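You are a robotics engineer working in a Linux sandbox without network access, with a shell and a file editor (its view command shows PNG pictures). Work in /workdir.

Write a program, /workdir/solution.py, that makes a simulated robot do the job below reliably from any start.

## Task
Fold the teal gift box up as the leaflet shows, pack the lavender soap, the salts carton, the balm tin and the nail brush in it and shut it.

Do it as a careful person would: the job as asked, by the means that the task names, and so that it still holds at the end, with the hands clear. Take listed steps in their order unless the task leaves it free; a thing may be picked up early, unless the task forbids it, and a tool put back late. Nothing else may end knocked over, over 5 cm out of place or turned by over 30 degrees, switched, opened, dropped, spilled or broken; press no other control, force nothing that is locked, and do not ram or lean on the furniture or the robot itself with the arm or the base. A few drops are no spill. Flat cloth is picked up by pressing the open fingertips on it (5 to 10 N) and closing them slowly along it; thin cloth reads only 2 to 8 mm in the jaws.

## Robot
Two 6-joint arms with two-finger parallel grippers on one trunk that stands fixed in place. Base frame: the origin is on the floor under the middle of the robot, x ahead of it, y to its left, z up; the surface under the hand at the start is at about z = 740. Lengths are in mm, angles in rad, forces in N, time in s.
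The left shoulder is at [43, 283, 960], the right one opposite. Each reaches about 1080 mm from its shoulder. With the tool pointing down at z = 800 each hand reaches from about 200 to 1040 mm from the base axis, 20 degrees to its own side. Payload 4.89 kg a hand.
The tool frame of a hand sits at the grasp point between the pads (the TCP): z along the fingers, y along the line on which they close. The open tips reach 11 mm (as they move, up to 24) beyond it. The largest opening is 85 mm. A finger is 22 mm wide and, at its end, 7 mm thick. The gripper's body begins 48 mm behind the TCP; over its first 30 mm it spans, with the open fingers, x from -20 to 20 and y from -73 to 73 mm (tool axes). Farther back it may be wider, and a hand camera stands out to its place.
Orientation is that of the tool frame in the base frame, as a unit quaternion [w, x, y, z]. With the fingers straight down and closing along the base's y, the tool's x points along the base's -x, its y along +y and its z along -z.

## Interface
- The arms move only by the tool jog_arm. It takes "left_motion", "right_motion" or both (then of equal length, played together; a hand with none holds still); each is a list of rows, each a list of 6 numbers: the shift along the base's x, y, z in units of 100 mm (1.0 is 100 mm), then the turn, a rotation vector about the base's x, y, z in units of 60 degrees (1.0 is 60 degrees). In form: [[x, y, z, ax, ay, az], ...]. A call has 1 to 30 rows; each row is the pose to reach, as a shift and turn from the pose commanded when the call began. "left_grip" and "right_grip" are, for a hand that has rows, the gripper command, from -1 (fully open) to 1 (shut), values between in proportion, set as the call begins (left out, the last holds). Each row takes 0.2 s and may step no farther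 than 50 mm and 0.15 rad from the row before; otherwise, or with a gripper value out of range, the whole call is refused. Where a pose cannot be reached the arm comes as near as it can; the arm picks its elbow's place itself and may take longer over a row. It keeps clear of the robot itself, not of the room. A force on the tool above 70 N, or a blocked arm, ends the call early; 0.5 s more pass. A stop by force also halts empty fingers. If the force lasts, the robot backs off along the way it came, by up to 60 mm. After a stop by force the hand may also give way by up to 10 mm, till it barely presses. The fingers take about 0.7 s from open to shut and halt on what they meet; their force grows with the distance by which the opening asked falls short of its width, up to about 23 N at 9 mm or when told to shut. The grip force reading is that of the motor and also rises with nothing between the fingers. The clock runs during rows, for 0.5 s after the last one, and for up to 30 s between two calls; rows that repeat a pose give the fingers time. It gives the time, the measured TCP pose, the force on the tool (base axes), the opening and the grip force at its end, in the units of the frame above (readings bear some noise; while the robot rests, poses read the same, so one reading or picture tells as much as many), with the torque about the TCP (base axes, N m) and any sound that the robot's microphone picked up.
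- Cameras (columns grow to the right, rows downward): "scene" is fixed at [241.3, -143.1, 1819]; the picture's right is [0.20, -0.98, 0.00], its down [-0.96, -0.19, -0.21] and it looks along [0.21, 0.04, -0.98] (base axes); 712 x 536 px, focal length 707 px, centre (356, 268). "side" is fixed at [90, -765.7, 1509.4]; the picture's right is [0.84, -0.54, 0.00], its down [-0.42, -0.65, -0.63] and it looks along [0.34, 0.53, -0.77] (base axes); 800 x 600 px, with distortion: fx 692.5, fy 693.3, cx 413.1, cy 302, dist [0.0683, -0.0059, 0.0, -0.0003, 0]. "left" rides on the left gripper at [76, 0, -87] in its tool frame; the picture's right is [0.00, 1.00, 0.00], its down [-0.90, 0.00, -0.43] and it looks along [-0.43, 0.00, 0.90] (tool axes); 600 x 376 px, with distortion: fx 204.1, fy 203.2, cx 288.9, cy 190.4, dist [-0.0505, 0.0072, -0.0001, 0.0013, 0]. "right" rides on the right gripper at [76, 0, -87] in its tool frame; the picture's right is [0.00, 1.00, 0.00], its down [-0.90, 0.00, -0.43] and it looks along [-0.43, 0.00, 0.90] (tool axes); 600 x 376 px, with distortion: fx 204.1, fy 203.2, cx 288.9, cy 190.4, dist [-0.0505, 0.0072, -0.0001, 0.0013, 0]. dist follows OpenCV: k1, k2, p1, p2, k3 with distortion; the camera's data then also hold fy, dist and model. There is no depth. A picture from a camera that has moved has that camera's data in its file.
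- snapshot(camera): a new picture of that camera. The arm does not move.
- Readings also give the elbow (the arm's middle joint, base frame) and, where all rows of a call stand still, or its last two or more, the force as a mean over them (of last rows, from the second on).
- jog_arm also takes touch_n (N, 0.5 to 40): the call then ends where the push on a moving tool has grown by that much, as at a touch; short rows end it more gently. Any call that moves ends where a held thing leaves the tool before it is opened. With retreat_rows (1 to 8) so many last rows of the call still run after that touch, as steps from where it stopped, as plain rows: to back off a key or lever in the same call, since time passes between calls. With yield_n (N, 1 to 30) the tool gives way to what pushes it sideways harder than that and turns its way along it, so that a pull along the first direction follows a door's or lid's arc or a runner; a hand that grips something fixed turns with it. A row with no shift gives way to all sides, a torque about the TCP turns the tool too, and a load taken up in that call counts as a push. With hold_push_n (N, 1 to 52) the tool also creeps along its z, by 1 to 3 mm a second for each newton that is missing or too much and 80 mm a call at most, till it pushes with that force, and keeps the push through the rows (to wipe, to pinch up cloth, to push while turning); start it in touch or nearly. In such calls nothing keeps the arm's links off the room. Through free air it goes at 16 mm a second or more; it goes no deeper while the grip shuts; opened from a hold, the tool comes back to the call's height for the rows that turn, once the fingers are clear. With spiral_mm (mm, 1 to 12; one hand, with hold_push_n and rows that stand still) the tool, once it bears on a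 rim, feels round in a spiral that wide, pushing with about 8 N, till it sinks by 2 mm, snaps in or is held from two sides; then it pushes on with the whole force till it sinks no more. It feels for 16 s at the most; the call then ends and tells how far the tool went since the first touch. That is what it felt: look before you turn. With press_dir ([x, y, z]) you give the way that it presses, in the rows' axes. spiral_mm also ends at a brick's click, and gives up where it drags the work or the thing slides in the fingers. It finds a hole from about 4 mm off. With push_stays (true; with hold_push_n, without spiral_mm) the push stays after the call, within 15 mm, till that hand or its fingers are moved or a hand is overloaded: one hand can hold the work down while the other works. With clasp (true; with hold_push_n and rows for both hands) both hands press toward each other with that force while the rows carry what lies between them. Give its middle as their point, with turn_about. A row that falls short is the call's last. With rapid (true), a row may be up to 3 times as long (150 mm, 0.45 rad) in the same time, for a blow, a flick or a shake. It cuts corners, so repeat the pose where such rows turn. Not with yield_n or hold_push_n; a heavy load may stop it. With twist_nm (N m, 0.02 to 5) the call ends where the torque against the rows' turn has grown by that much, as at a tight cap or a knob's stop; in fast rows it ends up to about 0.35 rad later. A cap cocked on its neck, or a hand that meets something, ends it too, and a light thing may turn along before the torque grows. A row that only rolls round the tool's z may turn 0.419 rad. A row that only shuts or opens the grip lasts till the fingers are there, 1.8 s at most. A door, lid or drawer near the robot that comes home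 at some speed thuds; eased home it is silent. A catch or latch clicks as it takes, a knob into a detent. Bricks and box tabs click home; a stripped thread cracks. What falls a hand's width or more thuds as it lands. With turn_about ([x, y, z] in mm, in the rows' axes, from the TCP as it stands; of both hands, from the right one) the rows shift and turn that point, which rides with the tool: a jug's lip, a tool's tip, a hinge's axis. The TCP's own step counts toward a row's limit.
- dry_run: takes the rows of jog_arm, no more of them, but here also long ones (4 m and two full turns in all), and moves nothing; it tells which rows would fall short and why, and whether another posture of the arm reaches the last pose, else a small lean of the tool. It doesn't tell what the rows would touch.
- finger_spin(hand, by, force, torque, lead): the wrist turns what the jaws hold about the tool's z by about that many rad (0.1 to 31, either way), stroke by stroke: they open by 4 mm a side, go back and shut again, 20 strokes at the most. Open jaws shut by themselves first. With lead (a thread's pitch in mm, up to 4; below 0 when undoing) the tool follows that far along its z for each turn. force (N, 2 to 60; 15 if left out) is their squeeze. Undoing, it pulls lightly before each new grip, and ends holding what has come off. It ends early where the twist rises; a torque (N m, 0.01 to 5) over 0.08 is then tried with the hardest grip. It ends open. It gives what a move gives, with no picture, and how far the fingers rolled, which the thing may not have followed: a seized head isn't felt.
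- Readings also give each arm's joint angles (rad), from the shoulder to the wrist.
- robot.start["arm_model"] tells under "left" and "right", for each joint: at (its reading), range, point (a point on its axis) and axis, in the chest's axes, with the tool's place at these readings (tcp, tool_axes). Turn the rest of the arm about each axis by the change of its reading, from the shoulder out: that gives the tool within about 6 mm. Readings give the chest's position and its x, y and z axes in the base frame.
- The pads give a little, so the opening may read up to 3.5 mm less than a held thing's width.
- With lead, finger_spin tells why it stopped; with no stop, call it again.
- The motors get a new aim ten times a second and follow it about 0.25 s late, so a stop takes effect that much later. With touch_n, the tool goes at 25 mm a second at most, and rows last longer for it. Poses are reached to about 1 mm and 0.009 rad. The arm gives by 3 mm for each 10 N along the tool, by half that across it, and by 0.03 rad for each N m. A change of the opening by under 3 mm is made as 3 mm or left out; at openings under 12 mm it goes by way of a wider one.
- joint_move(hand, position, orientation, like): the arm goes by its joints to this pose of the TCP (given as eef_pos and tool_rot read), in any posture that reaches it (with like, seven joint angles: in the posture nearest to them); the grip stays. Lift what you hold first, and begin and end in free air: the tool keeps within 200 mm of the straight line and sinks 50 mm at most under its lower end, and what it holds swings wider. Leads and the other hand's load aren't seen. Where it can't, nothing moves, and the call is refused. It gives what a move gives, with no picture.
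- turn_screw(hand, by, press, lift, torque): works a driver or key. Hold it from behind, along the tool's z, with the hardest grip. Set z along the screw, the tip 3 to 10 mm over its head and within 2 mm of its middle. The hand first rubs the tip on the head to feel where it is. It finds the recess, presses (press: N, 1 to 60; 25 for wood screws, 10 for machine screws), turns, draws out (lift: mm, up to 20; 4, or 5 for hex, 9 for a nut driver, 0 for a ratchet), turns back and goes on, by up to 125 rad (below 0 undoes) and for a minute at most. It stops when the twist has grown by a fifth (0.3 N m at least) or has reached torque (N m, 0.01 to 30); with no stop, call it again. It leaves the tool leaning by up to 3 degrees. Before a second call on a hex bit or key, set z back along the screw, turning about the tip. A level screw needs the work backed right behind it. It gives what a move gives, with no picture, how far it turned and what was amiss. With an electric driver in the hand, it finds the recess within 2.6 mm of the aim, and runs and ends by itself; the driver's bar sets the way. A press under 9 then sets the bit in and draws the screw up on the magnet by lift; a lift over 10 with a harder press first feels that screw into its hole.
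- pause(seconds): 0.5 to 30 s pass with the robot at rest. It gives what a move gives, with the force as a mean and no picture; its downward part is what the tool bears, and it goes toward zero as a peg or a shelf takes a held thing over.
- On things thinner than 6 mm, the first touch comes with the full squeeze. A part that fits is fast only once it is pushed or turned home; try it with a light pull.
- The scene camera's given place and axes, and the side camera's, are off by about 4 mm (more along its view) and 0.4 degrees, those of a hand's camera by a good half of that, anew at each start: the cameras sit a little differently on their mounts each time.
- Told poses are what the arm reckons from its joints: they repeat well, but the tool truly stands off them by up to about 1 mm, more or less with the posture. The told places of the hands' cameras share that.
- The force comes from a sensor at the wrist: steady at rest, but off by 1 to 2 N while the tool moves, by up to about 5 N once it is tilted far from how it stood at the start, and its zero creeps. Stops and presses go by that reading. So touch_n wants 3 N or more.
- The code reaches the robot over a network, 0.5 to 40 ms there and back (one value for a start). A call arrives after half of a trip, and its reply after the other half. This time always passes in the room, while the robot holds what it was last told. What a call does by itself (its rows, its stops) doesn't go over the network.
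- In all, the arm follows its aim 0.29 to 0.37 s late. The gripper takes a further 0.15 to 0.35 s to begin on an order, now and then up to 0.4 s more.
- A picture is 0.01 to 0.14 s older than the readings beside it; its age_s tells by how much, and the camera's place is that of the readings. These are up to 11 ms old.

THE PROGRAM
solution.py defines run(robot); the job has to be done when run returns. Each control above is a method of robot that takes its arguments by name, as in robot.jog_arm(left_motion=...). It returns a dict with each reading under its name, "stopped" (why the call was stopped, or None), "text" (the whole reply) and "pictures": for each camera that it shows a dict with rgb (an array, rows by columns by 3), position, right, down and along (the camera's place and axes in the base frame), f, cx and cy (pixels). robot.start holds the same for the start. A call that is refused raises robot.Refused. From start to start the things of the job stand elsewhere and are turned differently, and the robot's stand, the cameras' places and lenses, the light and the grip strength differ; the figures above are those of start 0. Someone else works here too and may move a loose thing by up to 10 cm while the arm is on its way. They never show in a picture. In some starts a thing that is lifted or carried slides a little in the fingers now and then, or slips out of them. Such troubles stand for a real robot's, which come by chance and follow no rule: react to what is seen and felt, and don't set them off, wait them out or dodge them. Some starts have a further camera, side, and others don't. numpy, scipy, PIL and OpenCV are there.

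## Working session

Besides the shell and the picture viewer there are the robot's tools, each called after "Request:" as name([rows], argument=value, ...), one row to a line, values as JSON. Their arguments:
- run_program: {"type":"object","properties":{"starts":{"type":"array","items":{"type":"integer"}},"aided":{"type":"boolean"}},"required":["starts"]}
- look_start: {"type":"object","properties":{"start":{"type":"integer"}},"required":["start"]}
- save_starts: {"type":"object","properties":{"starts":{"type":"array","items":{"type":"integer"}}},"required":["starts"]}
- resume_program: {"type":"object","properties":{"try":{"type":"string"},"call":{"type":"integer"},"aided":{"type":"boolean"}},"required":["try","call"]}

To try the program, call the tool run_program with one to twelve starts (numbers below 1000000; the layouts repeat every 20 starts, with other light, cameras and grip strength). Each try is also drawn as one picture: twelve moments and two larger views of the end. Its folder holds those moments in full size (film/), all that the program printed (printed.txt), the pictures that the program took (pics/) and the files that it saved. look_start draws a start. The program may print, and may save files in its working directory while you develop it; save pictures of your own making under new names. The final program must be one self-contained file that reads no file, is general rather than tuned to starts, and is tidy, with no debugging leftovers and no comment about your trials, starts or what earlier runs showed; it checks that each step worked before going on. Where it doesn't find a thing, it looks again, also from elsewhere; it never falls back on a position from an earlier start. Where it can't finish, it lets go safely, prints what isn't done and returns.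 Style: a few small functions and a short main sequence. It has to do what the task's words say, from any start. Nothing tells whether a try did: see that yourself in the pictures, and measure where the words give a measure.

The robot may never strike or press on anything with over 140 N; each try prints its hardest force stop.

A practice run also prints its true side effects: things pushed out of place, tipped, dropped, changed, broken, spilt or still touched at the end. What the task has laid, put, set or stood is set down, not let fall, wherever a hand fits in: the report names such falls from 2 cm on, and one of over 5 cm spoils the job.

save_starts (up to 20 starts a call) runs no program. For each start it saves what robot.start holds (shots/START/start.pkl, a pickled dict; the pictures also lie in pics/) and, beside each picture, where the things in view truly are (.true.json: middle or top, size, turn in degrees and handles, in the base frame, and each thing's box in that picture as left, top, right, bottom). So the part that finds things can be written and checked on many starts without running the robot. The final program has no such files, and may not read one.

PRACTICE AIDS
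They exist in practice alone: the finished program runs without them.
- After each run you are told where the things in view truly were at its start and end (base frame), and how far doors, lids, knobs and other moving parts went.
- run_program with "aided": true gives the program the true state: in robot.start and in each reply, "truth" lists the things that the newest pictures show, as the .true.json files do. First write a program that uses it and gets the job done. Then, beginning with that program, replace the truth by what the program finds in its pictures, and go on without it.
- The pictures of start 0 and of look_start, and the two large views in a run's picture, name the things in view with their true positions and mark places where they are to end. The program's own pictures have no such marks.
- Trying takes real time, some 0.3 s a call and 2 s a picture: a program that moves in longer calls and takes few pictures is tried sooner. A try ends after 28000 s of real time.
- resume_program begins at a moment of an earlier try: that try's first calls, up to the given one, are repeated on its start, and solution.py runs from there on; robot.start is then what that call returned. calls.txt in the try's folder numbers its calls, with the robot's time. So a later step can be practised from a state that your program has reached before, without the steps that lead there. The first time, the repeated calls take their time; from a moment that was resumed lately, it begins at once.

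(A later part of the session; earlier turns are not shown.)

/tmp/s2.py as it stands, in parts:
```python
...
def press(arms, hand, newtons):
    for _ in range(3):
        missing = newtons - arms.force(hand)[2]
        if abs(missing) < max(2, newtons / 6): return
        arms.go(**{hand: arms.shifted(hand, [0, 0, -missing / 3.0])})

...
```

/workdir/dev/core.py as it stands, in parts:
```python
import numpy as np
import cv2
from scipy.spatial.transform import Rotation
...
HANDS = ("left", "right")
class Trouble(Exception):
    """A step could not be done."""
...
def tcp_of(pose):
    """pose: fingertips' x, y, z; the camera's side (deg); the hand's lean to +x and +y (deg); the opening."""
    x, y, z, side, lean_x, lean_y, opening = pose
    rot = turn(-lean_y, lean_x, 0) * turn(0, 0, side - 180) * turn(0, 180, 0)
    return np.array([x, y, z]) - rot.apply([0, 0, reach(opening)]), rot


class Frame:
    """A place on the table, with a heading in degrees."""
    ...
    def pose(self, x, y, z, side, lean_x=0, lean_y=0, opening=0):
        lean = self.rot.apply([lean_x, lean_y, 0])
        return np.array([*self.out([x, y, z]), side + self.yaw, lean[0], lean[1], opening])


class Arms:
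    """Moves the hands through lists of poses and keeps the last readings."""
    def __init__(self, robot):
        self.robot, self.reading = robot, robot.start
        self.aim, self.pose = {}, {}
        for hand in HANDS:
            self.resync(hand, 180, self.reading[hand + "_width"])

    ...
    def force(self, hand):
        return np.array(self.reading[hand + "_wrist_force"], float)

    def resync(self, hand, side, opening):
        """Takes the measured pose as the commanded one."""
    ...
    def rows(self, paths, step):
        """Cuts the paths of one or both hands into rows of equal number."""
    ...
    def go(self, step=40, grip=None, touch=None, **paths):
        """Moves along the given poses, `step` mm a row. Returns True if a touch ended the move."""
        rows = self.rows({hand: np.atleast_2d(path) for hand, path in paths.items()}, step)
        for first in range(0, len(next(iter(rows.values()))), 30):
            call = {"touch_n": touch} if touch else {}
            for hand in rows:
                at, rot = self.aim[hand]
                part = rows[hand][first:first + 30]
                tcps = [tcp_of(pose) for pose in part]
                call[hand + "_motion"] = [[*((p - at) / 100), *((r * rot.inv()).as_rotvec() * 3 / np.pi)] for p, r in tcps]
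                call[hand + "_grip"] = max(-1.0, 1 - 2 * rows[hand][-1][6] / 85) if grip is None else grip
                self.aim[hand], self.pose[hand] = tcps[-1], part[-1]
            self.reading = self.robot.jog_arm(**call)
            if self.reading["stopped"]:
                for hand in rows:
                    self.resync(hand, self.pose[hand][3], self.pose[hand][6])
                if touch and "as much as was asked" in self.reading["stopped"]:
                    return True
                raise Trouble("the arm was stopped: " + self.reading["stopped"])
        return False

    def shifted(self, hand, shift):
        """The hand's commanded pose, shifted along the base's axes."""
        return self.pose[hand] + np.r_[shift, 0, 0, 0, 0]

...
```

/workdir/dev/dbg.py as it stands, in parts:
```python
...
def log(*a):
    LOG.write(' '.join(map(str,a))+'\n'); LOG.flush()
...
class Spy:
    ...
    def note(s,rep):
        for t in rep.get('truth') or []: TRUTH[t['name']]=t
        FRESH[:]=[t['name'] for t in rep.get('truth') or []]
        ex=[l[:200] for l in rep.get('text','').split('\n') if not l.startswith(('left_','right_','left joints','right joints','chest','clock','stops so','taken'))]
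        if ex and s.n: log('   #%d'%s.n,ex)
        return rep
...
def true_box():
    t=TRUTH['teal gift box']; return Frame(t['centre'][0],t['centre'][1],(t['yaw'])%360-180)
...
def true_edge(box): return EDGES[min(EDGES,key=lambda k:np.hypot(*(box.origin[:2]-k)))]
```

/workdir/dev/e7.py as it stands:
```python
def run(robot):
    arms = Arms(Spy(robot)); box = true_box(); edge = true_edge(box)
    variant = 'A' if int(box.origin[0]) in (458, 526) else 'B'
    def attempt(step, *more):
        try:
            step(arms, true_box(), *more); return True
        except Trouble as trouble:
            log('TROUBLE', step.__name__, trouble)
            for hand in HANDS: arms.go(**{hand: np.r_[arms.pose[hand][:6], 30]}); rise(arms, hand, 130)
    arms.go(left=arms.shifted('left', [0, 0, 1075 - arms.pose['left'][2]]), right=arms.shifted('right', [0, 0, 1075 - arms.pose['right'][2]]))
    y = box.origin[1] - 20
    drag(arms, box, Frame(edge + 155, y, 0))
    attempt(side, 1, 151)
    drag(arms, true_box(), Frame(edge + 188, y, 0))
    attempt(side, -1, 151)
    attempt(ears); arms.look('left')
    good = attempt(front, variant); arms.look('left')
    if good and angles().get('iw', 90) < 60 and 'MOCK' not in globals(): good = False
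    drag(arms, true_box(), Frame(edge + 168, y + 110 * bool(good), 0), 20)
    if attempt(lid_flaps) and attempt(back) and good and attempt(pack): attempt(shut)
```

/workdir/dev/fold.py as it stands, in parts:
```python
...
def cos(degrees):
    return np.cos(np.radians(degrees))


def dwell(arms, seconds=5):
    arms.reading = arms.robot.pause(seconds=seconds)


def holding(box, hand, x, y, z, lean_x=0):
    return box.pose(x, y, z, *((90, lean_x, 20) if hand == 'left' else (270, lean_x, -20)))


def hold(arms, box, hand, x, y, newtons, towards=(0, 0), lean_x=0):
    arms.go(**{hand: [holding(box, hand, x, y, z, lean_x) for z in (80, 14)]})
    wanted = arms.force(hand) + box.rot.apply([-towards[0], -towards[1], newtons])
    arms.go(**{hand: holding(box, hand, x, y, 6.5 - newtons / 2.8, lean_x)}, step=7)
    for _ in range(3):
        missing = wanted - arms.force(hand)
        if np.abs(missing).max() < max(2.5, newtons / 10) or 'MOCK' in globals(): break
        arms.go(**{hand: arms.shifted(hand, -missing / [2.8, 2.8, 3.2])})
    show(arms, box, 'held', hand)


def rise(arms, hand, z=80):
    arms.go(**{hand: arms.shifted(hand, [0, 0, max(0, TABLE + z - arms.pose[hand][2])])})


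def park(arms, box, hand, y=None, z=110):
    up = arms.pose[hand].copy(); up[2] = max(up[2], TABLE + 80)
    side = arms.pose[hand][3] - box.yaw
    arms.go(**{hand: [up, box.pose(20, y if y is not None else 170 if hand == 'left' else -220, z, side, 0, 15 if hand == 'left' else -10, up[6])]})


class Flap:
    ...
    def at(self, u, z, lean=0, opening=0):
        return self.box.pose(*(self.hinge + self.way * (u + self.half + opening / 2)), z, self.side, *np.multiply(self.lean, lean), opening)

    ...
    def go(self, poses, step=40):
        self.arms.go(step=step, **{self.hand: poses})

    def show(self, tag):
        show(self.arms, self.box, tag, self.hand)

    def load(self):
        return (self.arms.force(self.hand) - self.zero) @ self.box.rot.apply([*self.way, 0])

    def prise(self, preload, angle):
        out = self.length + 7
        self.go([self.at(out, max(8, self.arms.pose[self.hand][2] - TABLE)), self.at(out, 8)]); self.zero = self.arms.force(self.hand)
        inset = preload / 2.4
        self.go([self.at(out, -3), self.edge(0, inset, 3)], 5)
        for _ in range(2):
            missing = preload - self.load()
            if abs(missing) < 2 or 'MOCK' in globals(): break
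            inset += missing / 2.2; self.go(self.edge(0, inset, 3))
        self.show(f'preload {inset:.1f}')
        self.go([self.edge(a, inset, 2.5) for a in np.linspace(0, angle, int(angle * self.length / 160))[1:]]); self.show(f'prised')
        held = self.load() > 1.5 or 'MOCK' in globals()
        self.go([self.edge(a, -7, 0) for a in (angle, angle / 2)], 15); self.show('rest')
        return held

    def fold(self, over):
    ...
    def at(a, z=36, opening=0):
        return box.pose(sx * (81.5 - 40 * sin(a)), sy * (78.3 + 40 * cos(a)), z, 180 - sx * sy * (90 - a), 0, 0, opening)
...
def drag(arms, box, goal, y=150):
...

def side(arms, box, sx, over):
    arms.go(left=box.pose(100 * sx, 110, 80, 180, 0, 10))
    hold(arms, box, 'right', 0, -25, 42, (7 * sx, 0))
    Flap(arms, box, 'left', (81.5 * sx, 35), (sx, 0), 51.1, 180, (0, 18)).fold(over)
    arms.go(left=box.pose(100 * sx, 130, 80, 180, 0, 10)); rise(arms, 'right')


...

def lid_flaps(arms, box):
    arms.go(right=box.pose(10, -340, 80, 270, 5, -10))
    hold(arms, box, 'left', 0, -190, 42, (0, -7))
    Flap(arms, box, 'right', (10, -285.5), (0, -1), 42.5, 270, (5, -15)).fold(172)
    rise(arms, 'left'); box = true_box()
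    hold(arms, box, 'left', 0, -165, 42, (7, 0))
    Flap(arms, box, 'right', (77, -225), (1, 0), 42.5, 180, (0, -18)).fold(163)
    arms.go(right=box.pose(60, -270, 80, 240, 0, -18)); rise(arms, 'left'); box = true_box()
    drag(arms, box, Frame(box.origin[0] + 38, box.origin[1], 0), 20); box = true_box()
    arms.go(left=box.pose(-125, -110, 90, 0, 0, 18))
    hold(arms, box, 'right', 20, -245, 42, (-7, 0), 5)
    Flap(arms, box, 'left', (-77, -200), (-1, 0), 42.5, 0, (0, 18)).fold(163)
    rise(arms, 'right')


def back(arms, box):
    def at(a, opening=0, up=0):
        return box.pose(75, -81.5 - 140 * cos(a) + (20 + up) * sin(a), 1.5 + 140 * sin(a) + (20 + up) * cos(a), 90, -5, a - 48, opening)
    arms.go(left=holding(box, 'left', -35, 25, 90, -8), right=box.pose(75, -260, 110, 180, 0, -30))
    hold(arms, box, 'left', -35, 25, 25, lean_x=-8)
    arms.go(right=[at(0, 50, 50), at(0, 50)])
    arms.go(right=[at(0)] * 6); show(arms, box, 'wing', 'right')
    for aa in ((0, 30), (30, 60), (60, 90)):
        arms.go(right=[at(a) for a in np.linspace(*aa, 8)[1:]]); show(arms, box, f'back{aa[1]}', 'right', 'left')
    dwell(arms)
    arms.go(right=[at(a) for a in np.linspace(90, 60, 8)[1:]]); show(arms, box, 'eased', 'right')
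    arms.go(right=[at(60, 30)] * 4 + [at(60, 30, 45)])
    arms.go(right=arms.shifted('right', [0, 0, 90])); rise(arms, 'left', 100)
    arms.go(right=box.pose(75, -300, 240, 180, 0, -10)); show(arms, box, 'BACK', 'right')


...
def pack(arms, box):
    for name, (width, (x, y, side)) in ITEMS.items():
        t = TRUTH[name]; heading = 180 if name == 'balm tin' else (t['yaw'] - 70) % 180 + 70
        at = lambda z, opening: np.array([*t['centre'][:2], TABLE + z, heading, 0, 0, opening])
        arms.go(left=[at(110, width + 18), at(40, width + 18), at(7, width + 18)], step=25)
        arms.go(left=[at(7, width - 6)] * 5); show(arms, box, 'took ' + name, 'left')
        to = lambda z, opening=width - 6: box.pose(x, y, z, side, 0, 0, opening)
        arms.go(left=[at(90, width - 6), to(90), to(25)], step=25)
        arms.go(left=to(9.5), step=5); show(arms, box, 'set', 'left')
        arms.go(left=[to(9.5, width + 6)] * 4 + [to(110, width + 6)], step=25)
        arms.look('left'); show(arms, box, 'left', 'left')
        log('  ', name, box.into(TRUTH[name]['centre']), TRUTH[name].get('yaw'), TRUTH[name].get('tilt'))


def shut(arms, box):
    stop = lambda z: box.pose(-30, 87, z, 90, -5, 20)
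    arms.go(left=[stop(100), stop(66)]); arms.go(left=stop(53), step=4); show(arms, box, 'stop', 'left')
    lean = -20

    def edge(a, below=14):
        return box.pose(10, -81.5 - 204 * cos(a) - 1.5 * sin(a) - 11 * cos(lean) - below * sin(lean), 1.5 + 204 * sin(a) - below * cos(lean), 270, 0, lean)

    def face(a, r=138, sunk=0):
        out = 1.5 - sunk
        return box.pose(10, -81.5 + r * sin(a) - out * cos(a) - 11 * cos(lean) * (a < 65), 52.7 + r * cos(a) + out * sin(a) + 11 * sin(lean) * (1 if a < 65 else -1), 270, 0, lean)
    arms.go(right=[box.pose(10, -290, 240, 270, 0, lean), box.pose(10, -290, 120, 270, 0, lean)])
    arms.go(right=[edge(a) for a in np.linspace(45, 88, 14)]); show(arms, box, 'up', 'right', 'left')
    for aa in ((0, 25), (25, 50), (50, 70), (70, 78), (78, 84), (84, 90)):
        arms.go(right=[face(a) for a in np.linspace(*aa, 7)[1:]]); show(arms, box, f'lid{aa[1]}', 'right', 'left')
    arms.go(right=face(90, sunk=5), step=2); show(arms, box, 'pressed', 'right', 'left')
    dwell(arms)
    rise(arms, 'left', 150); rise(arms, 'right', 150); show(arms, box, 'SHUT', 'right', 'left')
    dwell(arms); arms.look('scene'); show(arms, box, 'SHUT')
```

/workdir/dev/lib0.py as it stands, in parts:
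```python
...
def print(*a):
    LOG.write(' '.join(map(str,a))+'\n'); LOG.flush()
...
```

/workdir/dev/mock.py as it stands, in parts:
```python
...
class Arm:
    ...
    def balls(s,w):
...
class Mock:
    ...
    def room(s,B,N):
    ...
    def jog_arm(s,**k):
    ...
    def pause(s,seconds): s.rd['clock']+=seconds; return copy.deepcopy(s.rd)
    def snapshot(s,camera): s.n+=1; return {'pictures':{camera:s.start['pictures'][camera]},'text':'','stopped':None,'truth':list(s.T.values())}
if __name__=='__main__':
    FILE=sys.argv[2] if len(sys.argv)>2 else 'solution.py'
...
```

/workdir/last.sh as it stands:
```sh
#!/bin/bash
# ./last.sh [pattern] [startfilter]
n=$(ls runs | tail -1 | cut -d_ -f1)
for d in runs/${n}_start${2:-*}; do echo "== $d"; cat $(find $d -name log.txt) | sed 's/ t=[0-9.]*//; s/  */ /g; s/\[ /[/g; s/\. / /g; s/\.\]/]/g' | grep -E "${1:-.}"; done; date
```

View /workdir/runs/013_start5/film.png

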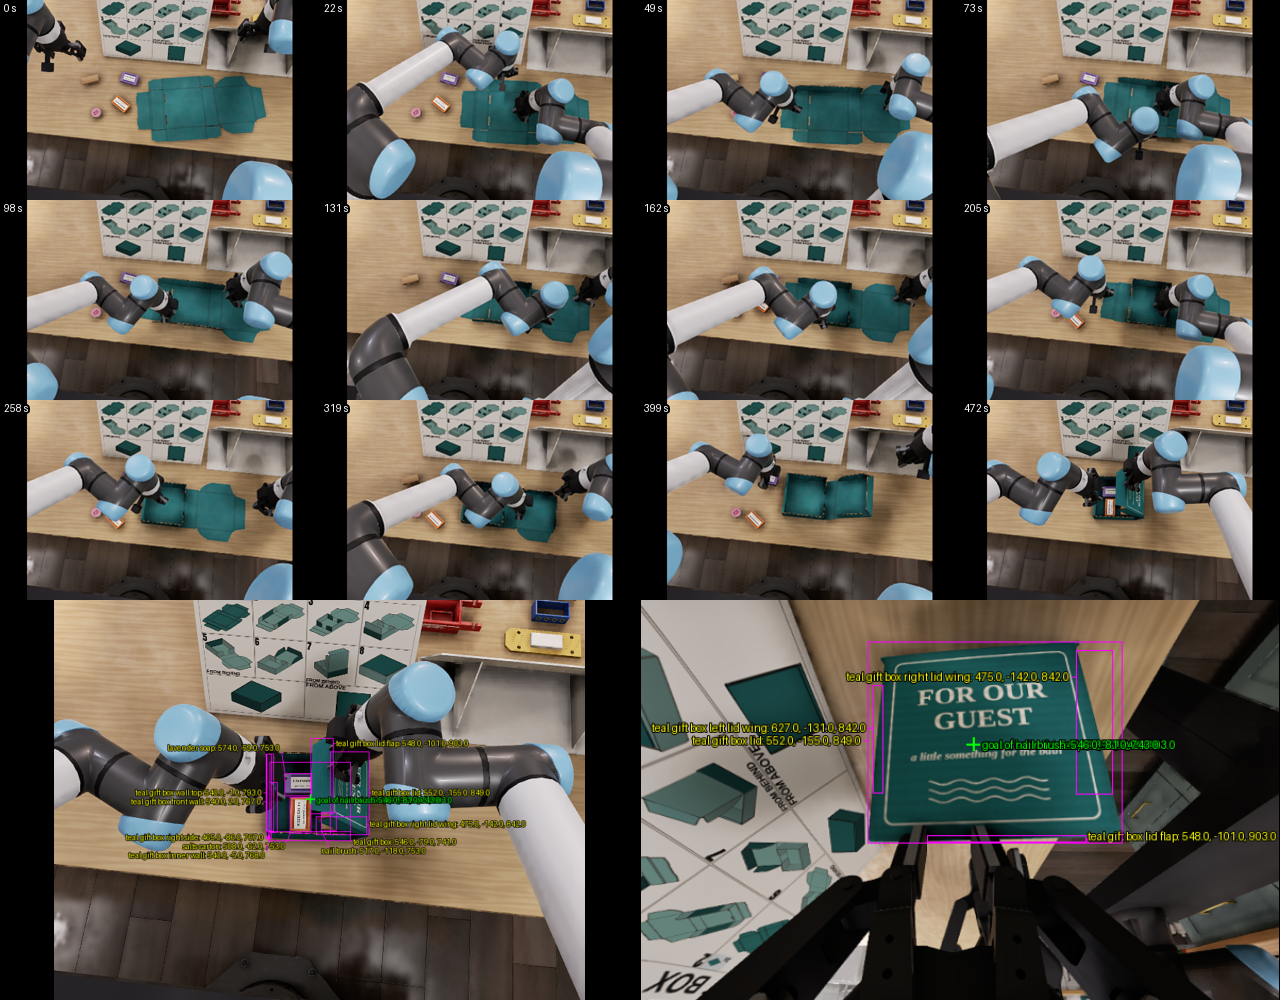

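```bash
cd /workdir
./last.sh . 12 | sed -n '/EAR/,/scoop15/p' | cut -c1-230 | head -20; for s in 0 7; do ./last.sh . $s | tac | sed -n '1,/held\]/p' | tac | cut -c1-200; done
```

```text
[EAR] #52 r:41,-78,80 F0,0,0 w26 lbe=90 rs=82 ls=82
[held] #56 r:55,-265,5 F-1,0,25
 #57 ['left hand out of reach, approached as far as the arm can: row 7 (row 7: the arm would meet the other arm; short by 22.0 mm and 0.0 rad)']
[grip] #58 l:-82,-118,59 F0,0,0
[ear60] #59 l:-47,-98,58 F0,0,0
[over] #61 l:-65,-42,59 F0,-1,0
[EAR] #63 l:-41,-78,102 F1,-1,0 w26 rs=82 lbe=90 ls=82
[grip] #65 l:-82,118,59 F1,0,0
[ear60] #66 l:-47,99,59 F0,0,0
[over] #68 l:-64,43,58 F1,0,0
[EAR] #70 l:-42,79,103 F0,0,0 w26 rs=82
[grip] #72 l:81,119,58 F1,0,0
[ear60] #73 l:46,99,59 F0,0,0
[over] #75 l:64,43,58 F0,0,-1
[EAR] #77 l:41,79,102 F0,-1,-1 w26 ls=82
[held] #83 r:-0,-25,5 F-2,0,36
[preload 14.1] #87 l:-0,183,20 F1,0,0
[prised] #88 l:-1,173,62 F0,-1,0
[rest] #89 l:-0,200,50 F1,0,0
[scoop0] #91 l:-0,143,34 F0,1,0 w85
[held] #85 r:-0,-25,6 F-1,-4,34
[preload 4.6] #87 l:0,194,-1 F-3,10,9
[prised] #88 l:0,183,43 F1,5,0 iw=10 top=12 fw=14
[rest] #89 l:1,200,27 F0,0,1 iw=-1 top=-0 fw=1
[scoop0] #91 l:1,193,2 F-1,3,5
[scoop15] #92 l:1,186,19 F0,0,0
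[scoop45] #93 l:0,161,60 F0,0,0
[scoop0] #96 l:1,192,1 F0,3,6
[scoop15] #97 l:-0,185,19 F0,0,0
[scoop45] #98 l:0,160,61 F0,0,1
[scoop0] #101 l:1,192,1 F0,4,6
[scoop15] #102 l:1,185,19 F-1,0,0
[scoop45] #103 l:0,161,60 F0,0,0
TROUBLE front front
 #108 ['stopped in row 3 (right hand): the held thing left the tool; the commanded pose is now the measured one']
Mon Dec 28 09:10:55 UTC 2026
[held] #83 r:-0,-25,6 F-3,-2,35
[preload 5.9] #86 l:-0,194,-1 F0,13,4
[prised] #87 l:-0,181,44 F1,7,2 iw=12 top=13 fw=14
[rest] #88 l:-0,200,27 F1,0,1 iw=-1 top=-1 fw=1
[scoop0] #90 l:-0,146,12 F1,14,0 w86
[scoop15] #91 l:-0,145,43 F2,10,2 w86 iw=9 top=9 fw=3
[scoop45] #92 l:-1,112,70 F1,2,0 w85 fw=0 top=5 iw=-2
[scoop0] #95 l:-0,146,12 F2,12,0 w86
[scoop15] #96 l:-0,142,43 F3,2,0 w85 iw=6 top=14 fw=6
[scoop45] #97 l:0,113,70 F1,5,1 w85 iw=12 top=24 fw=26
[scoop60] #98 l:-0,93,79 F2,4,1 w85 fw=42
[released] #99 l:-0,235,56 F0,1,0 w50 iw=1 top=9 fw=17
[58] #101 l:-0,171,78 F2,4,2 w50 iw=9 top=20 fw=45
[90] #102 l:-0,115,93 F0,2,0 w50 iw=7 top=17 fw=82
[over20] #103 l:-1,100,96 F1,3,1 w50 fw=90
[over50] #104 l:-0,80,84 F0,3,3 w50 iw=13 top=32 rfe=96 lfe=96
[over90] #105 l:0,69,57 F0,2,5 w50 top=51 iw=37 fw=91 rfe=98 lfe=98
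[down0] #106 l:-0,62,56 F2,2,4 w51
[down20] #107 l:-0,60,45 F-1,0,6 w49 iw=62 top=43 rfe=96 lfe=96
[down40] #108 l:-0,63,33 F-1,-1,6 w42 iw=85 rfe=93 lfe=93 rs=84 ls=84
 #109 ['stopped in row 2 (left hand): the held thing left the tool; the commanded pose is now the measured one']
TROUBLE front the arm was stopped: stopped in row 2 (left hand): the held thing left the tool; the commanded pose is now the measured one
 #111 ['stopped in row 3 (left hand): the held thing left the tool; the commanded pose is now the measured one']
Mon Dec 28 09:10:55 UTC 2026
```

```bash
cd /workdir && ls runs/013_start7 runs/013_start7/* | head -40; tail -5 runs/013_start7/calls.txt | cut -c1-400; grep -n "229\|230" runs/013_start5/calls.txt | cut -c1-300 | head
```

```text
runs/013_start7/calls.txt
runs/013_start7/film.png
runs/013_start7/log.txt
runs/013_start7/printed.txt
runs/013_start7/solution.py

runs/013_start7:
calls.txt
film
film.png
log.txt
pics
printed.txt
solution.py

runs/013_start7/film:
00_0s.png
01_17s.png
02_37s.png
03_48s.png
04_68s.png
05_88s.png
06_104s.png
07_125s.png
08_152s.png
09_173s.png
10_204s.png
11_235s.png

runs/013_start7/pics:
000_left.json
000_left.png
000_right.json
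000_right.png
000_scene.json
000_scene.png
000_side.json
000_side.png
104_left.json
104_left.png
107 229.8 s jog_arm
108 231.5 s jog_arm
109 233.4 s jog_arm
110 234.2 s jog_arm
111 235.3 s jog_arm
110:110 229.5 s jog_arm
111:111 230.7 s jog_arm
229:229 466.8 s jog_arm
230:230 468.0 s jog_arm
```

```bash
cd /workdir && cat > dev/search.py <<'E'
import sys,runpy,numpy as np
sys.path.insert(0,'dev'); import mock
from scipy.spatial.transform import Rotation as Ro
G=runpy.run_path('dev/core.py'); Frame,tcp_of=G['Frame'],G['tcp_of']
M=mock.Mock(12)
def put(h,pose,fresh=False):
    a=M.a[h]; p,R=tcp_of(pose)
    x,R0,_,_=a.fk(a.q); R0=Ro.from_matrix(R0); rv=(R*R0.inv()).as_rotvec()
    for f in np.linspace(0,1,8)[1:]: e=a.ik(x+(p-x)*f,(Ro.from_rotvec(rv*f)*R0).as_matrix())
    return e,a.balls(pose[6])
def clear(A,B):
    (L,NL),(R,NR)=A,B
    D=np.linalg.norm(L[:,None,:3]-R[None,:,:3],axis=2)-L[:,None,3]-R[None,:,3]; u,v=np.unravel_index(D.argmin(),D.shape)
    return D.min(),NL[u]+'/'+NR[v],L[u,:3].round(),R[v,:3].round()
sin=lambda d:np.sin(np.radians(d)); cos=lambda d:np.cos(np.radians(d))
if __name__=='__main__':
  box=Frame(386,-225,0)
  ear=lambda a,z=36:box.pose(-(81.5-40*sin(a)),-(78.3+40*cos(a)),z,90+a,0,0,0)
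  R=put('right',box.pose(55,-265,5,270,10,-20))[1]
  for a,z in((-10,80),(-10,58),(-10,36),(0,36),(45,36),(90,36),(154,36)): print(a,z,clear(put('left',ear(a,z))[1],R))
  box=Frame(393,-245,0)
  Ls=[put('left',ear(a))[1] for a in(-10,0,45,90,154)]
  for x,y,lx,ly in [(55,-265,10,-20),(0,-300,0,-25),(-60,-265,0,-25),(90,-200,10,-20),(55,-120,20,-20),(55,-20,25,-20),(55,40,25,0),(55,40,20,-20),(40,-310,10,-30)]:
    e,R=put('right',box.pose(x,y,5,270,lx,ly)); print(x,y,lx,ly,round(e),min((clear(L,R) for L in Ls),key=lambda c:c[0]),M.room(*R)['boat'])
E
python3 dev/search.py
```

```text
-10 80 (np.float64(6.3313605877072945), 'w2/upper', array([ 276., -300., 1087.]), array([ 184., -341., 1103.]))
-10 58 (np.float64(10.047101041441792), 'w2/upper', array([ 265., -279., 1065.]), array([ 176., -335., 1075.]))
-10 36 (np.float64(13.383032299311836), 'w2/upper', array([ 265., -279., 1043.]), array([ 168., -329., 1046.]))
0 36 (np.float64(18.783417771801624), 'w2/upper', array([ 271., -279., 1043.]), array([ 168., -329., 1046.]))
45 36 (np.float64(45.93611715736159), 'w2/upper', array([ 297., -269., 1043.]), array([ 176., -335., 1075.]))
90 36 (np.float64(54.6903428061303), 'cam/upper', array([ 268., -303.,  901.]), array([ 144., -311.,  960.]))
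154 36 (np.float64(65.76178131175499), 'w3/upper', array([ 322., -267., 1061.]), array([ 176., -335., 1075.]))
55 -265 10 -20 0 (np.float64(9.742166639508895), 'w2/upper', array([ 272., -298., 1043.]), array([ 180., -340., 1074.])) (np.float64(32.53632130881023), 'body')
0 -300 0 -25 0 (np.float64(8.557871968442967), 'w2/upper', array([ 283., -320., 1043.]), array([ 186., -360., 1048.])) (np.float64(101.76645418460568), 'body')
-60 -265 0 -25 0 (np.float64(10.174679910778025), 'w2/upper', array([ 283., -320., 1043.]), array([ 186., -361., 1050.])) (np.float64(160.0388787716429), 'body')
90 -200 10 -20 0 (np.float64(12.238565737811868), 'w2/upper', array([ 261., -277., 1043.]), array([ 168., -323., 1073.])) (np.float64(-1.4623024075782212), 'body')
55 -120 20 -20 0 (np.float64(20.08053944618561), 'w2/upper', array([ 251., -256., 1043.]), array([ 151., -306., 1073.])) (np.float64(17.25110018578237), 'body')
55 -20 25 -20 0 (np.float64(19.751249548571224), 'w3/w2', array([ 351., -323., 1036.]), array([ 454., -339., 1028.])) (np.float64(-3.5494194889526582), 'w3')
55 40 25 0 0 (np.float64(-36.42398747795689), 'w1/w2', array([ 415., -195., 1043.]), array([ 453., -222., 1037.])) (np.float64(-1.9773217243229624), 'w3')
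55 40 20 -20 0 (np.float64(-2.7970927922007576), 'w3/w2', array([ 351., -323., 1011.]), array([ 426., -292., 1023.])) (np.float64(17.251243217070325), 'body')
40 -310 10 -30 0 (np.float64(5.796473038173687), 'w2/upper', array([ 283., -320., 1043.]), array([ 188., -356., 1043.])) (np.float64(45.932165138366884), 'body')
```

```bash
cd /workdir && python3 - <<'E'
s=open('dev/core.py').read()
old=s[s.index('            self.reading = self.robot.jog_arm(**call)'):s.index('    def shifted')]
new='''            self.take(self.robot.jog_arm(**call))
            stop = self.reading["stopped"] or ("out of reach" if "out of reach" in self.reading["text"] else None)
            if stop:
                for hand in rows:
                    self.resync(hand, self.pose[hand][3], self.pose[hand][6])
                if "as much as was asked" in stop:
                    return True
                if "left the tool" not in stop or self.carrying:
                    raise Trouble("the arm was stopped: " + stop)
                done = first + int(re.search(r"row (\\d+)", stop).group(1)) - 1
                return self.go(step, grip, touch, **{hand: rows[hand][done:] for hand in rows})
        return False

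    def take(self, reading):
        self.reading = reading
        self.clicks += sum(line.count("click") for line in reading["text"].split("\\n") if line.startswith("heard"))

'''
s=s.replace(old,new).replace('import numpy as np\nimport cv2','import re\n\nimport cv2\nimport numpy as np').replace('self.aim, self.pose = {}, {}','self.aim, self.pose, self.clicks, self.carrying = {}, {}, 0, False')
open('dev/core.py','w').write(s)

s=open('dev/dbg.py').read()
s=s.replace("if ex and s.n: log('   #%d'%s.n,ex)","if ex and s.n: log('   #%d'%s.n,ex,rep.get('left_wrist_force'),rep.get('right_wrist_force'))")
open('dev/dbg.py','w').write(s)

s=open('dev/fold.py').read()
s=s.replace("arms.reading = arms.robot.pause(seconds=seconds)","arms.take(arms.robot.pause(seconds=seconds))")
a=s.index('def hold('); b=s.index('def rise(')
s=s[:a]+'''def press(arms, box, hand, at, top, newtons, towards=(0, 0)):
    arms.go(**{hand: [at(max(80, top + 30)), at(top + 8)]})
    wanted = arms.force(hand) + box.rot.apply([-towards[0], -towards[1], newtons])
    arms.go(**{hand: at(top - newtons / 2.8)}, step=7)
    for _ in range(3):
        missing = wanted - arms.force(hand)
        if np.abs(missing).max() < max(2.5, newtons / 10) or 'MOCK' in globals(): break
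        arms.go(**{hand: arms.shifted(hand, -missing / [2.8, 2.8, 3.2])})
    show(arms, box, 'held', hand)


def hold(arms, box, hand, x, y, newtons, towards=(0, 0), lean_x=0):
    press(arms, box, hand, lambda z: holding(box, hand, x, y, z, lean_x), 6.5, newtons, towards)


'''+s[b:]
s=s.replace('''        self.go([self.edge(a, inset, 2.5) for a in np.linspace(0, angle, int(angle * self.length / 160))[1:]]); self.show(f'prised')
        held = self.load() > 1.5 or 'MOCK' in globals()
        self.go([self.edge(a, -7, 0) for a in (angle, angle / 2)], 15); self.show('rest')
        return held
''','''        self.inset = inset
        self.go([self.edge(a, inset + bend * a / angle, 2.5) for a in np.linspace(0, angle, int(angle * self.length / 160))[1:]]); self.show(f'prised')
        held = self.load() > 1.5 or 'MOCK' in globals()
        if not (held and bend): self.go([self.edge(a, -7, 0) for a in (angle, angle / 2)], 15); self.show('rest')
        return held
''').replace("def prise(self, preload, angle):","def prise(self, preload, angle, bend=0):")
a=s.index('def side('); b=s.index('def lid_flaps(')
s=s[:a]+'''def place(arms, box, lo, hi, y=None, grip_y=150):
    y = box.origin[1] if y is None else y
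    if lo - 6 < box.origin[0] < hi + 6 and abs(box.yaw) < 5 and abs(box.origin[1] - y) < 10: return
    drag(arms, box, Frame(np.clip(box.origin[0], lo, hi), y, 0), grip_y)


def side(arms, box, sx, over):
    look = 180 if sx > 0 else 0
    arms.go(left=box.pose(100 * sx, 110, 80, look, 0, 10))
    hold(arms, box, 'right', 0, -25, 42, (7 * sx, 0))
    Flap(arms, box, 'left', (81.5 * sx, 35), (sx, 0), 51.1, look, (0, 18)).fold(over)
    arms.go(left=box.pose(100 * sx, 130, 80, look, 0, 10)); rise(arms, 'right')


def far_ears(arms, box):
    park(arms, box, 'right', -130)
    hold(arms, box, 'left', -30, 60, 20)
    ear(arms, box, 'right', 1, -1)
    rise(arms, 'left'); box = true_box()
    hold(arms, box, 'right', 0, -160, 25)
    ear(arms, box, 'left', 1, 1)
    rise(arms, 'right')


def near_ears(arms, box):
    hold(arms, box, 'right', 45, -215, 25, lean_x=10)
    ear(arms, box, 'left', -1, 1); ear(arms, box, 'left', -1, -1)
    rise(arms, 'right')


def front(arms, box, variant):
    arms.go(left=box.pose(0, 200, 80, 180))
    hold(arms, box, 'right', 0, -25, 35, (0, 3))
    f = Flap(arms, box, 'left', (0, 81.5), (0, 1), 107.5, 180, (0, 0), 7)
    if not any(f.prise(preload, 30, 3.5) for preload in (11, 13, 10)): raise Trouble('front')
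    for aa in ((33, 36, 39, 42, 45), (48, 51, 54, 57)):
        f.go([f.edge(a, f.inset + 3.5 + (a - 30) / 12, 2.5 + (a - 30) / 5) for a in aa], 6); f.show(f'chord{aa[-1]}')
    z = 82 if variant == 'A' else 78
    for u, z in ((38, z), (20, z), (0, z - 2), (-22, z - 4)):
        f.go(f.at(u, z), 5); f.show(f'u{u}')
    for a, opening in ((60, 18), (75, 36), (90, 56)):
        r = 44 if a > 60 else 39
        f.go([f.at(1.5 * cos(a) - r * sin(a), 52.8 + r * cos(a) + 1.5 * sin(a), opening=opening)], 5); f.show(f'over{a}')
    for a, opening in ((0, 56), (20, 49), (40, 41), (60, 31)):
        pad = 74.9 - 38 * cos(a) - 1.5 * sin(a)
        f.go([box.pose(0, pad + opening / 2, 52.8 - 38 * sin(a) + 1.5 * cos(a), 180, 0, 0, opening)], 6); f.show(f'down{a}')
    f.go([box.pose(0, 78.2, 20, 180, 0, 0, 0)] * 5, 4); f.show('pinched')
    dwell(arms, 4); f.show('dwelt')
    f.go([box.pose(0, 78.2, 22, 180, 0, 0, 24)] * 4 + [box.pose(0, 78.2, 75, 180, 0, 0, 24)]); f.show('opened')
    f.go([box.pose(0, 77, 75, 180)] * 4 + [box.pose(0, 77, 60, 180)])
    for z in (53, 50, 47, 44):
        f.go(box.pose(0, 77, z, 180), 2); f.show(f'push{z}')
        if arms.clicks and z <= 50: break
    f.go(box.pose(0, 77, 90, 180)); rise(arms, 'right'); f.show('FRONT')
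    if not arms.clicks and 'MOCK' not in globals(): raise Trouble('no click')


'''+s[b:]
a=s.index('def lid_flaps('); b=s.index('def back(')
s=s[:a]+'''def near_wing(arms, box):
    arms.go(left=box.pose(-125, -110, 90, 0, 0, 18))
    hold(arms, box, 'right', 20, -240, 42, (-7, 0), 5)
    Flap(arms, box, 'left', (-77, -200), (-1, 0), 42.5, 0, (0, 18)).fold(165)
    rise(arms, 'right')


def far_flaps(arms, box):
    arms.go(right=box.pose(10, -340, 80, 270, 5, -10))
    hold(arms, box, 'left', 0, -190, 42, (0, -7))
    Flap(arms, box, 'right', (10, -285.5), (0, -1), 42.5, 270, (5, -15)).fold(184)
    rise(arms, 'left'); box = true_box()
    hold(arms, box, 'left', 0, -165, 42, (7, 0))
    Flap(arms, box, 'right', (77, -225), (1, 0), 42.5, 180, (0, -18)).fold(165)
    arms.go(right=box.pose(60, -270, 80, 240, 0, -18)); rise(arms, 'left')


'''+s[b:]
s=s.replace('''    arms.go(right=[at(60, 30)] * 4 + [at(60, 30, 45)])
    arms.go(right=arms.shifted('right', [0, 0, 90])); rise(arms, 'left', 100)
''','''    arms.go(right=[at(60, 20)] * 5); show(arms, box, 'opened', 'right')
    arms.go(right=at(60, 20, 45)); show(arms, box, 'off', 'right')
    arms.go(right=arms.shifted('right', [0, 0, 90])); rise(arms, 'left', 100); show(arms, box, 'risen', 'right')
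''')
a=s.index('def shut(')
s=s[:a]+'''def shut(arms, box):
    press(arms, box, 'left', lambda z: box.pose(-30, 87, z, 90, -5, 20), 53, 12)
    lean = -20

    def edge(a, below=24):
        return box.pose(10, -81.5 - 204 * cos(a) - 1.5 * sin(a) - 11 * cos(lean) - below * sin(lean), 1.5 + 204 * sin(a) - below * cos(lean), 270, 0, lean)

    def face(a, r=130):
        corner = -1 + 2 * np.clip((a - 67) / 6, 0, 1)
        return box.pose(10, -81.5 + r * sin(a) - 1.5 * cos(a) - 11 * cos(lean), 52.7 + r * cos(a) + 1.5 * sin(a) - 11 * sin(lean) * corner - 22 * cos(lean) * (corner + 1) / 2 * -cos(a) / max(sin(a), .5), 270, 0, lean)

    def sweep(poses, tag):
        touched = arms.go(right=poses, touch=12); show(arms, box, tag, 'right', 'left')
        return touched
    arms.go(right=[box.pose(10, -320, 240, 270, 0, lean), box.pose(10, -320, 70, 270, 0, lean)])
    for aa in ((25, 50), (50, 70)):
        if sweep([edge(a) for a in np.linspace(*aa, 8)], f'bw{aa[1]}'): raise Trouble('back')
    if sweep([box.pose(10, -81.5 - 181 * cos(a) - 1.5 - 11 * cos(lean), 1.5 + 181 * sin(a) + 11 * sin(lean), 270, 0, lean) for a in (75, 80, 85, 90)], 'bw90'): raise Trouble('back')
    for aa in ((0, 20), (20, 45), (45, 65), (65, 72), (72, 78), (78, 84), (84, 90)):
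        if sweep([face(a) for a in np.linspace(*aa, 5)[1:]], f'lid{aa[1]}'): break
    else:
        for _ in range(2): arms.go(right=arms.shifted('right', [0, 0, -3]), step=2); show(arms, box, 'pressed', 'right', 'left')
    dwell(arms, 8); show(arms, box, 'dwelt', 'right', 'left')
    rise(arms, 'left', 150); show(arms, box, 'left up', 'right', 'left')
    arms.go(right=arms.shifted('right', [0, 0, 14]), step=2); show(arms, box, 'eased', 'right')
    rise(arms, 'right', 190); show(arms, box, 'SHUT', 'right', 'left')
    dwell(arms); arms.look('scene'); arms.look('right'); arms.look('left'); show(arms, box, 'SHUT')
'''
s=s.replace("        arms.go(left=[at(90, width - 6), to(90), to(25)], step=25)","        arms.go(left=[at(90, width - 6), to(90), to(25)], step=25)").replace("to(9.5), step=5)","to(10), step=5)")
open('dev/fold.py','w').write(s)
open('dev/e7.py','w').write('''def run(robot):
    arms = Arms(Spy(robot)); box = true_box(); edge = true_edge(box)
    variant = 'A' if int(box.origin[0]) in (458, 332, 526) else 'B'
    def attempt(step, *more):
        try:
            step(arms, true_box(), *more); return True
        except Trouble as trouble:
            log('TROUBLE', step.__name__, trouble)
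            for hand in HANDS: arms.go(**{hand: arms.shifted(hand, [0, 0, 100])})
    if robot.start['clock'] > 400: return attempt(shut)
    arms.go(left=arms.shifted('left', [0, 0, 1075 - arms.pose['left'][2]]), right=arms.shifted('right', [0, 0, 1075 - arms.pose['right'][2]]))
    y = box.origin[1] - (20 if edge == 355 else 0)
    out = min(edge + 208, 440)
    place(arms, box, edge + 166, edge + 166, y)
    if not (attempt(side, 1, 165) and attempt(side, -1, 165) and attempt(far_ears)): return
    place(arms, true_box(), out, edge + 208)
    if not (attempt(near_ears) and attempt(front, variant)): return
    arms.look('left')
    place(arms, true_box(), out, edge + 208, y + 100, 20)
    if not attempt(near_wing): return
    place(arms, true_box(), edge + 140, edge + 168, None, 20)
    attempt(far_flaps) and attempt(back) and attempt(pack) and attempt(shut)
''')
E
cat dev/core.py dev/dbg.py dev/fold.py dev/e7.py > solution.py; WARN=25 python3 dev/mock.py 0,12,10,7
```

```text
--- start 0 edge 305 calls 198 time 414.8
  side:286 prise:233 #11 l-boat 12 w3
  side:286 prise:233 #11 l-gift 10 finger
  front:321 front:321 #84 arms 20 body/w3
  near_wing:336 fold:249 #110 arms 18 w3/w2
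  far_flaps:346 prise:233 #131 r-gift 23 finger
  far_flaps:346 prise:233 #131 r-boat 25 w3
--- start 12 edge 205 calls 206 time 429.0
  side:286 prise:233 #11 l-boat 12 w3
  side:286 prise:233 #11 l-gift 10 finger
  near_ears:301 press:184 #58 r-boat 21 body
  front:321 front:321 #88 arms 20 body/w3
  near_wing:336 fold:246 #108 arms 16 w2/upper
  far_flaps:346 prise:233 #139 r-gift 21 finger
  far_flaps:346 prise:233 #139 r-boat 23 w3
  pack:374 pack:374 #162 l-boat 9 body
  pack:374 pack:374 #162 l-gift 17 finger
  pack:375 pack:375 #163 l-boat 12 body
--- start 10 edge 205 calls 206 time 425.8
  side:286 prise:233 #11 l-boat 12 w3
  side:286 prise:233 #11 l-gift 10 finger
  near_ears:301 press:184 #58 r-boat 21 body
  front:321 front:321 #88 arms 20 body/w3
  near_wing:336 fold:249 #114 arms 19 w3/w2
  far_flaps:346 prise:233 #139 r-gift 21 finger
  far_flaps:346 prise:233 #139 r-boat 23 w3
--- start 7 edge 255 calls 206 time 430.8
  side:286 prise:233 #11 l-boat 12 w3
  side:286 prise:233 #11 l-gift 10 finger
  front:321 front:321 #88 arms 20 body/w3
  far_flaps:346 prise:233 #139 r-gift 21 finger
  far_flaps:346 prise:233 #139 r-boat 23 w3
  pack:374 pack:374 #162 l-boat 8 body
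  pack:374 pack:374 #162 l-gift 16 finger
  pack:375 pack:375 #163 l-boat 12 body
  pack:377 pack:377 #164 l-boat 16 body
```

```bash
cd /workdir && python3 - <<'E'
s=open('dev/fold.py').read()
a=s.index('    def face(a, r=130):'); b=s.index('    def sweep(')
s=s[:a]+'''    def face(a, r=128):
        out = 1.5 + 11 * abs(cos(a - lean))
        return box.pose(10, -81.5 + r * sin(a) - out * cos(a), 52.7 + r * cos(a) + out * sin(a), 270, 0, lean)

'''+s[b:]
s=s.replace("hold(arms, box, 'right', 0, -25, 35, (0, 3))","hold(arms, box, 'right', 0, -110, 35, (0, 3))")
s=s.replace("hold(arms, box, 'right', 20, -240, 42, (-7, 0), 5)","hold(arms, box, 'right', 35, -240, 42, (-7, 0), 8)").replace("(-77, -200)","(-77, -195)")
open('dev/fold.py','w').write(s)
E
sed -i 's/y + 100, 20/y + 112, 20/' dev/e7.py
cat dev/core.py dev/dbg.py dev/fold.py dev/e7.py > solution.py; WARN=25 python3 dev/mock.py 0,12,10,7 | grep -v -E 'boat|gift'
```

```text
--- start 0 edge 305 calls 198 time 413.6
--- start 12 edge 205 calls 206 time 427.6
  near_wing:336 fold:246 #108 arms 22 w3/upper
--- start 10 edge 205 calls 206 time 425.0
--- start 7 edge 255 calls 206 time 429.2
```

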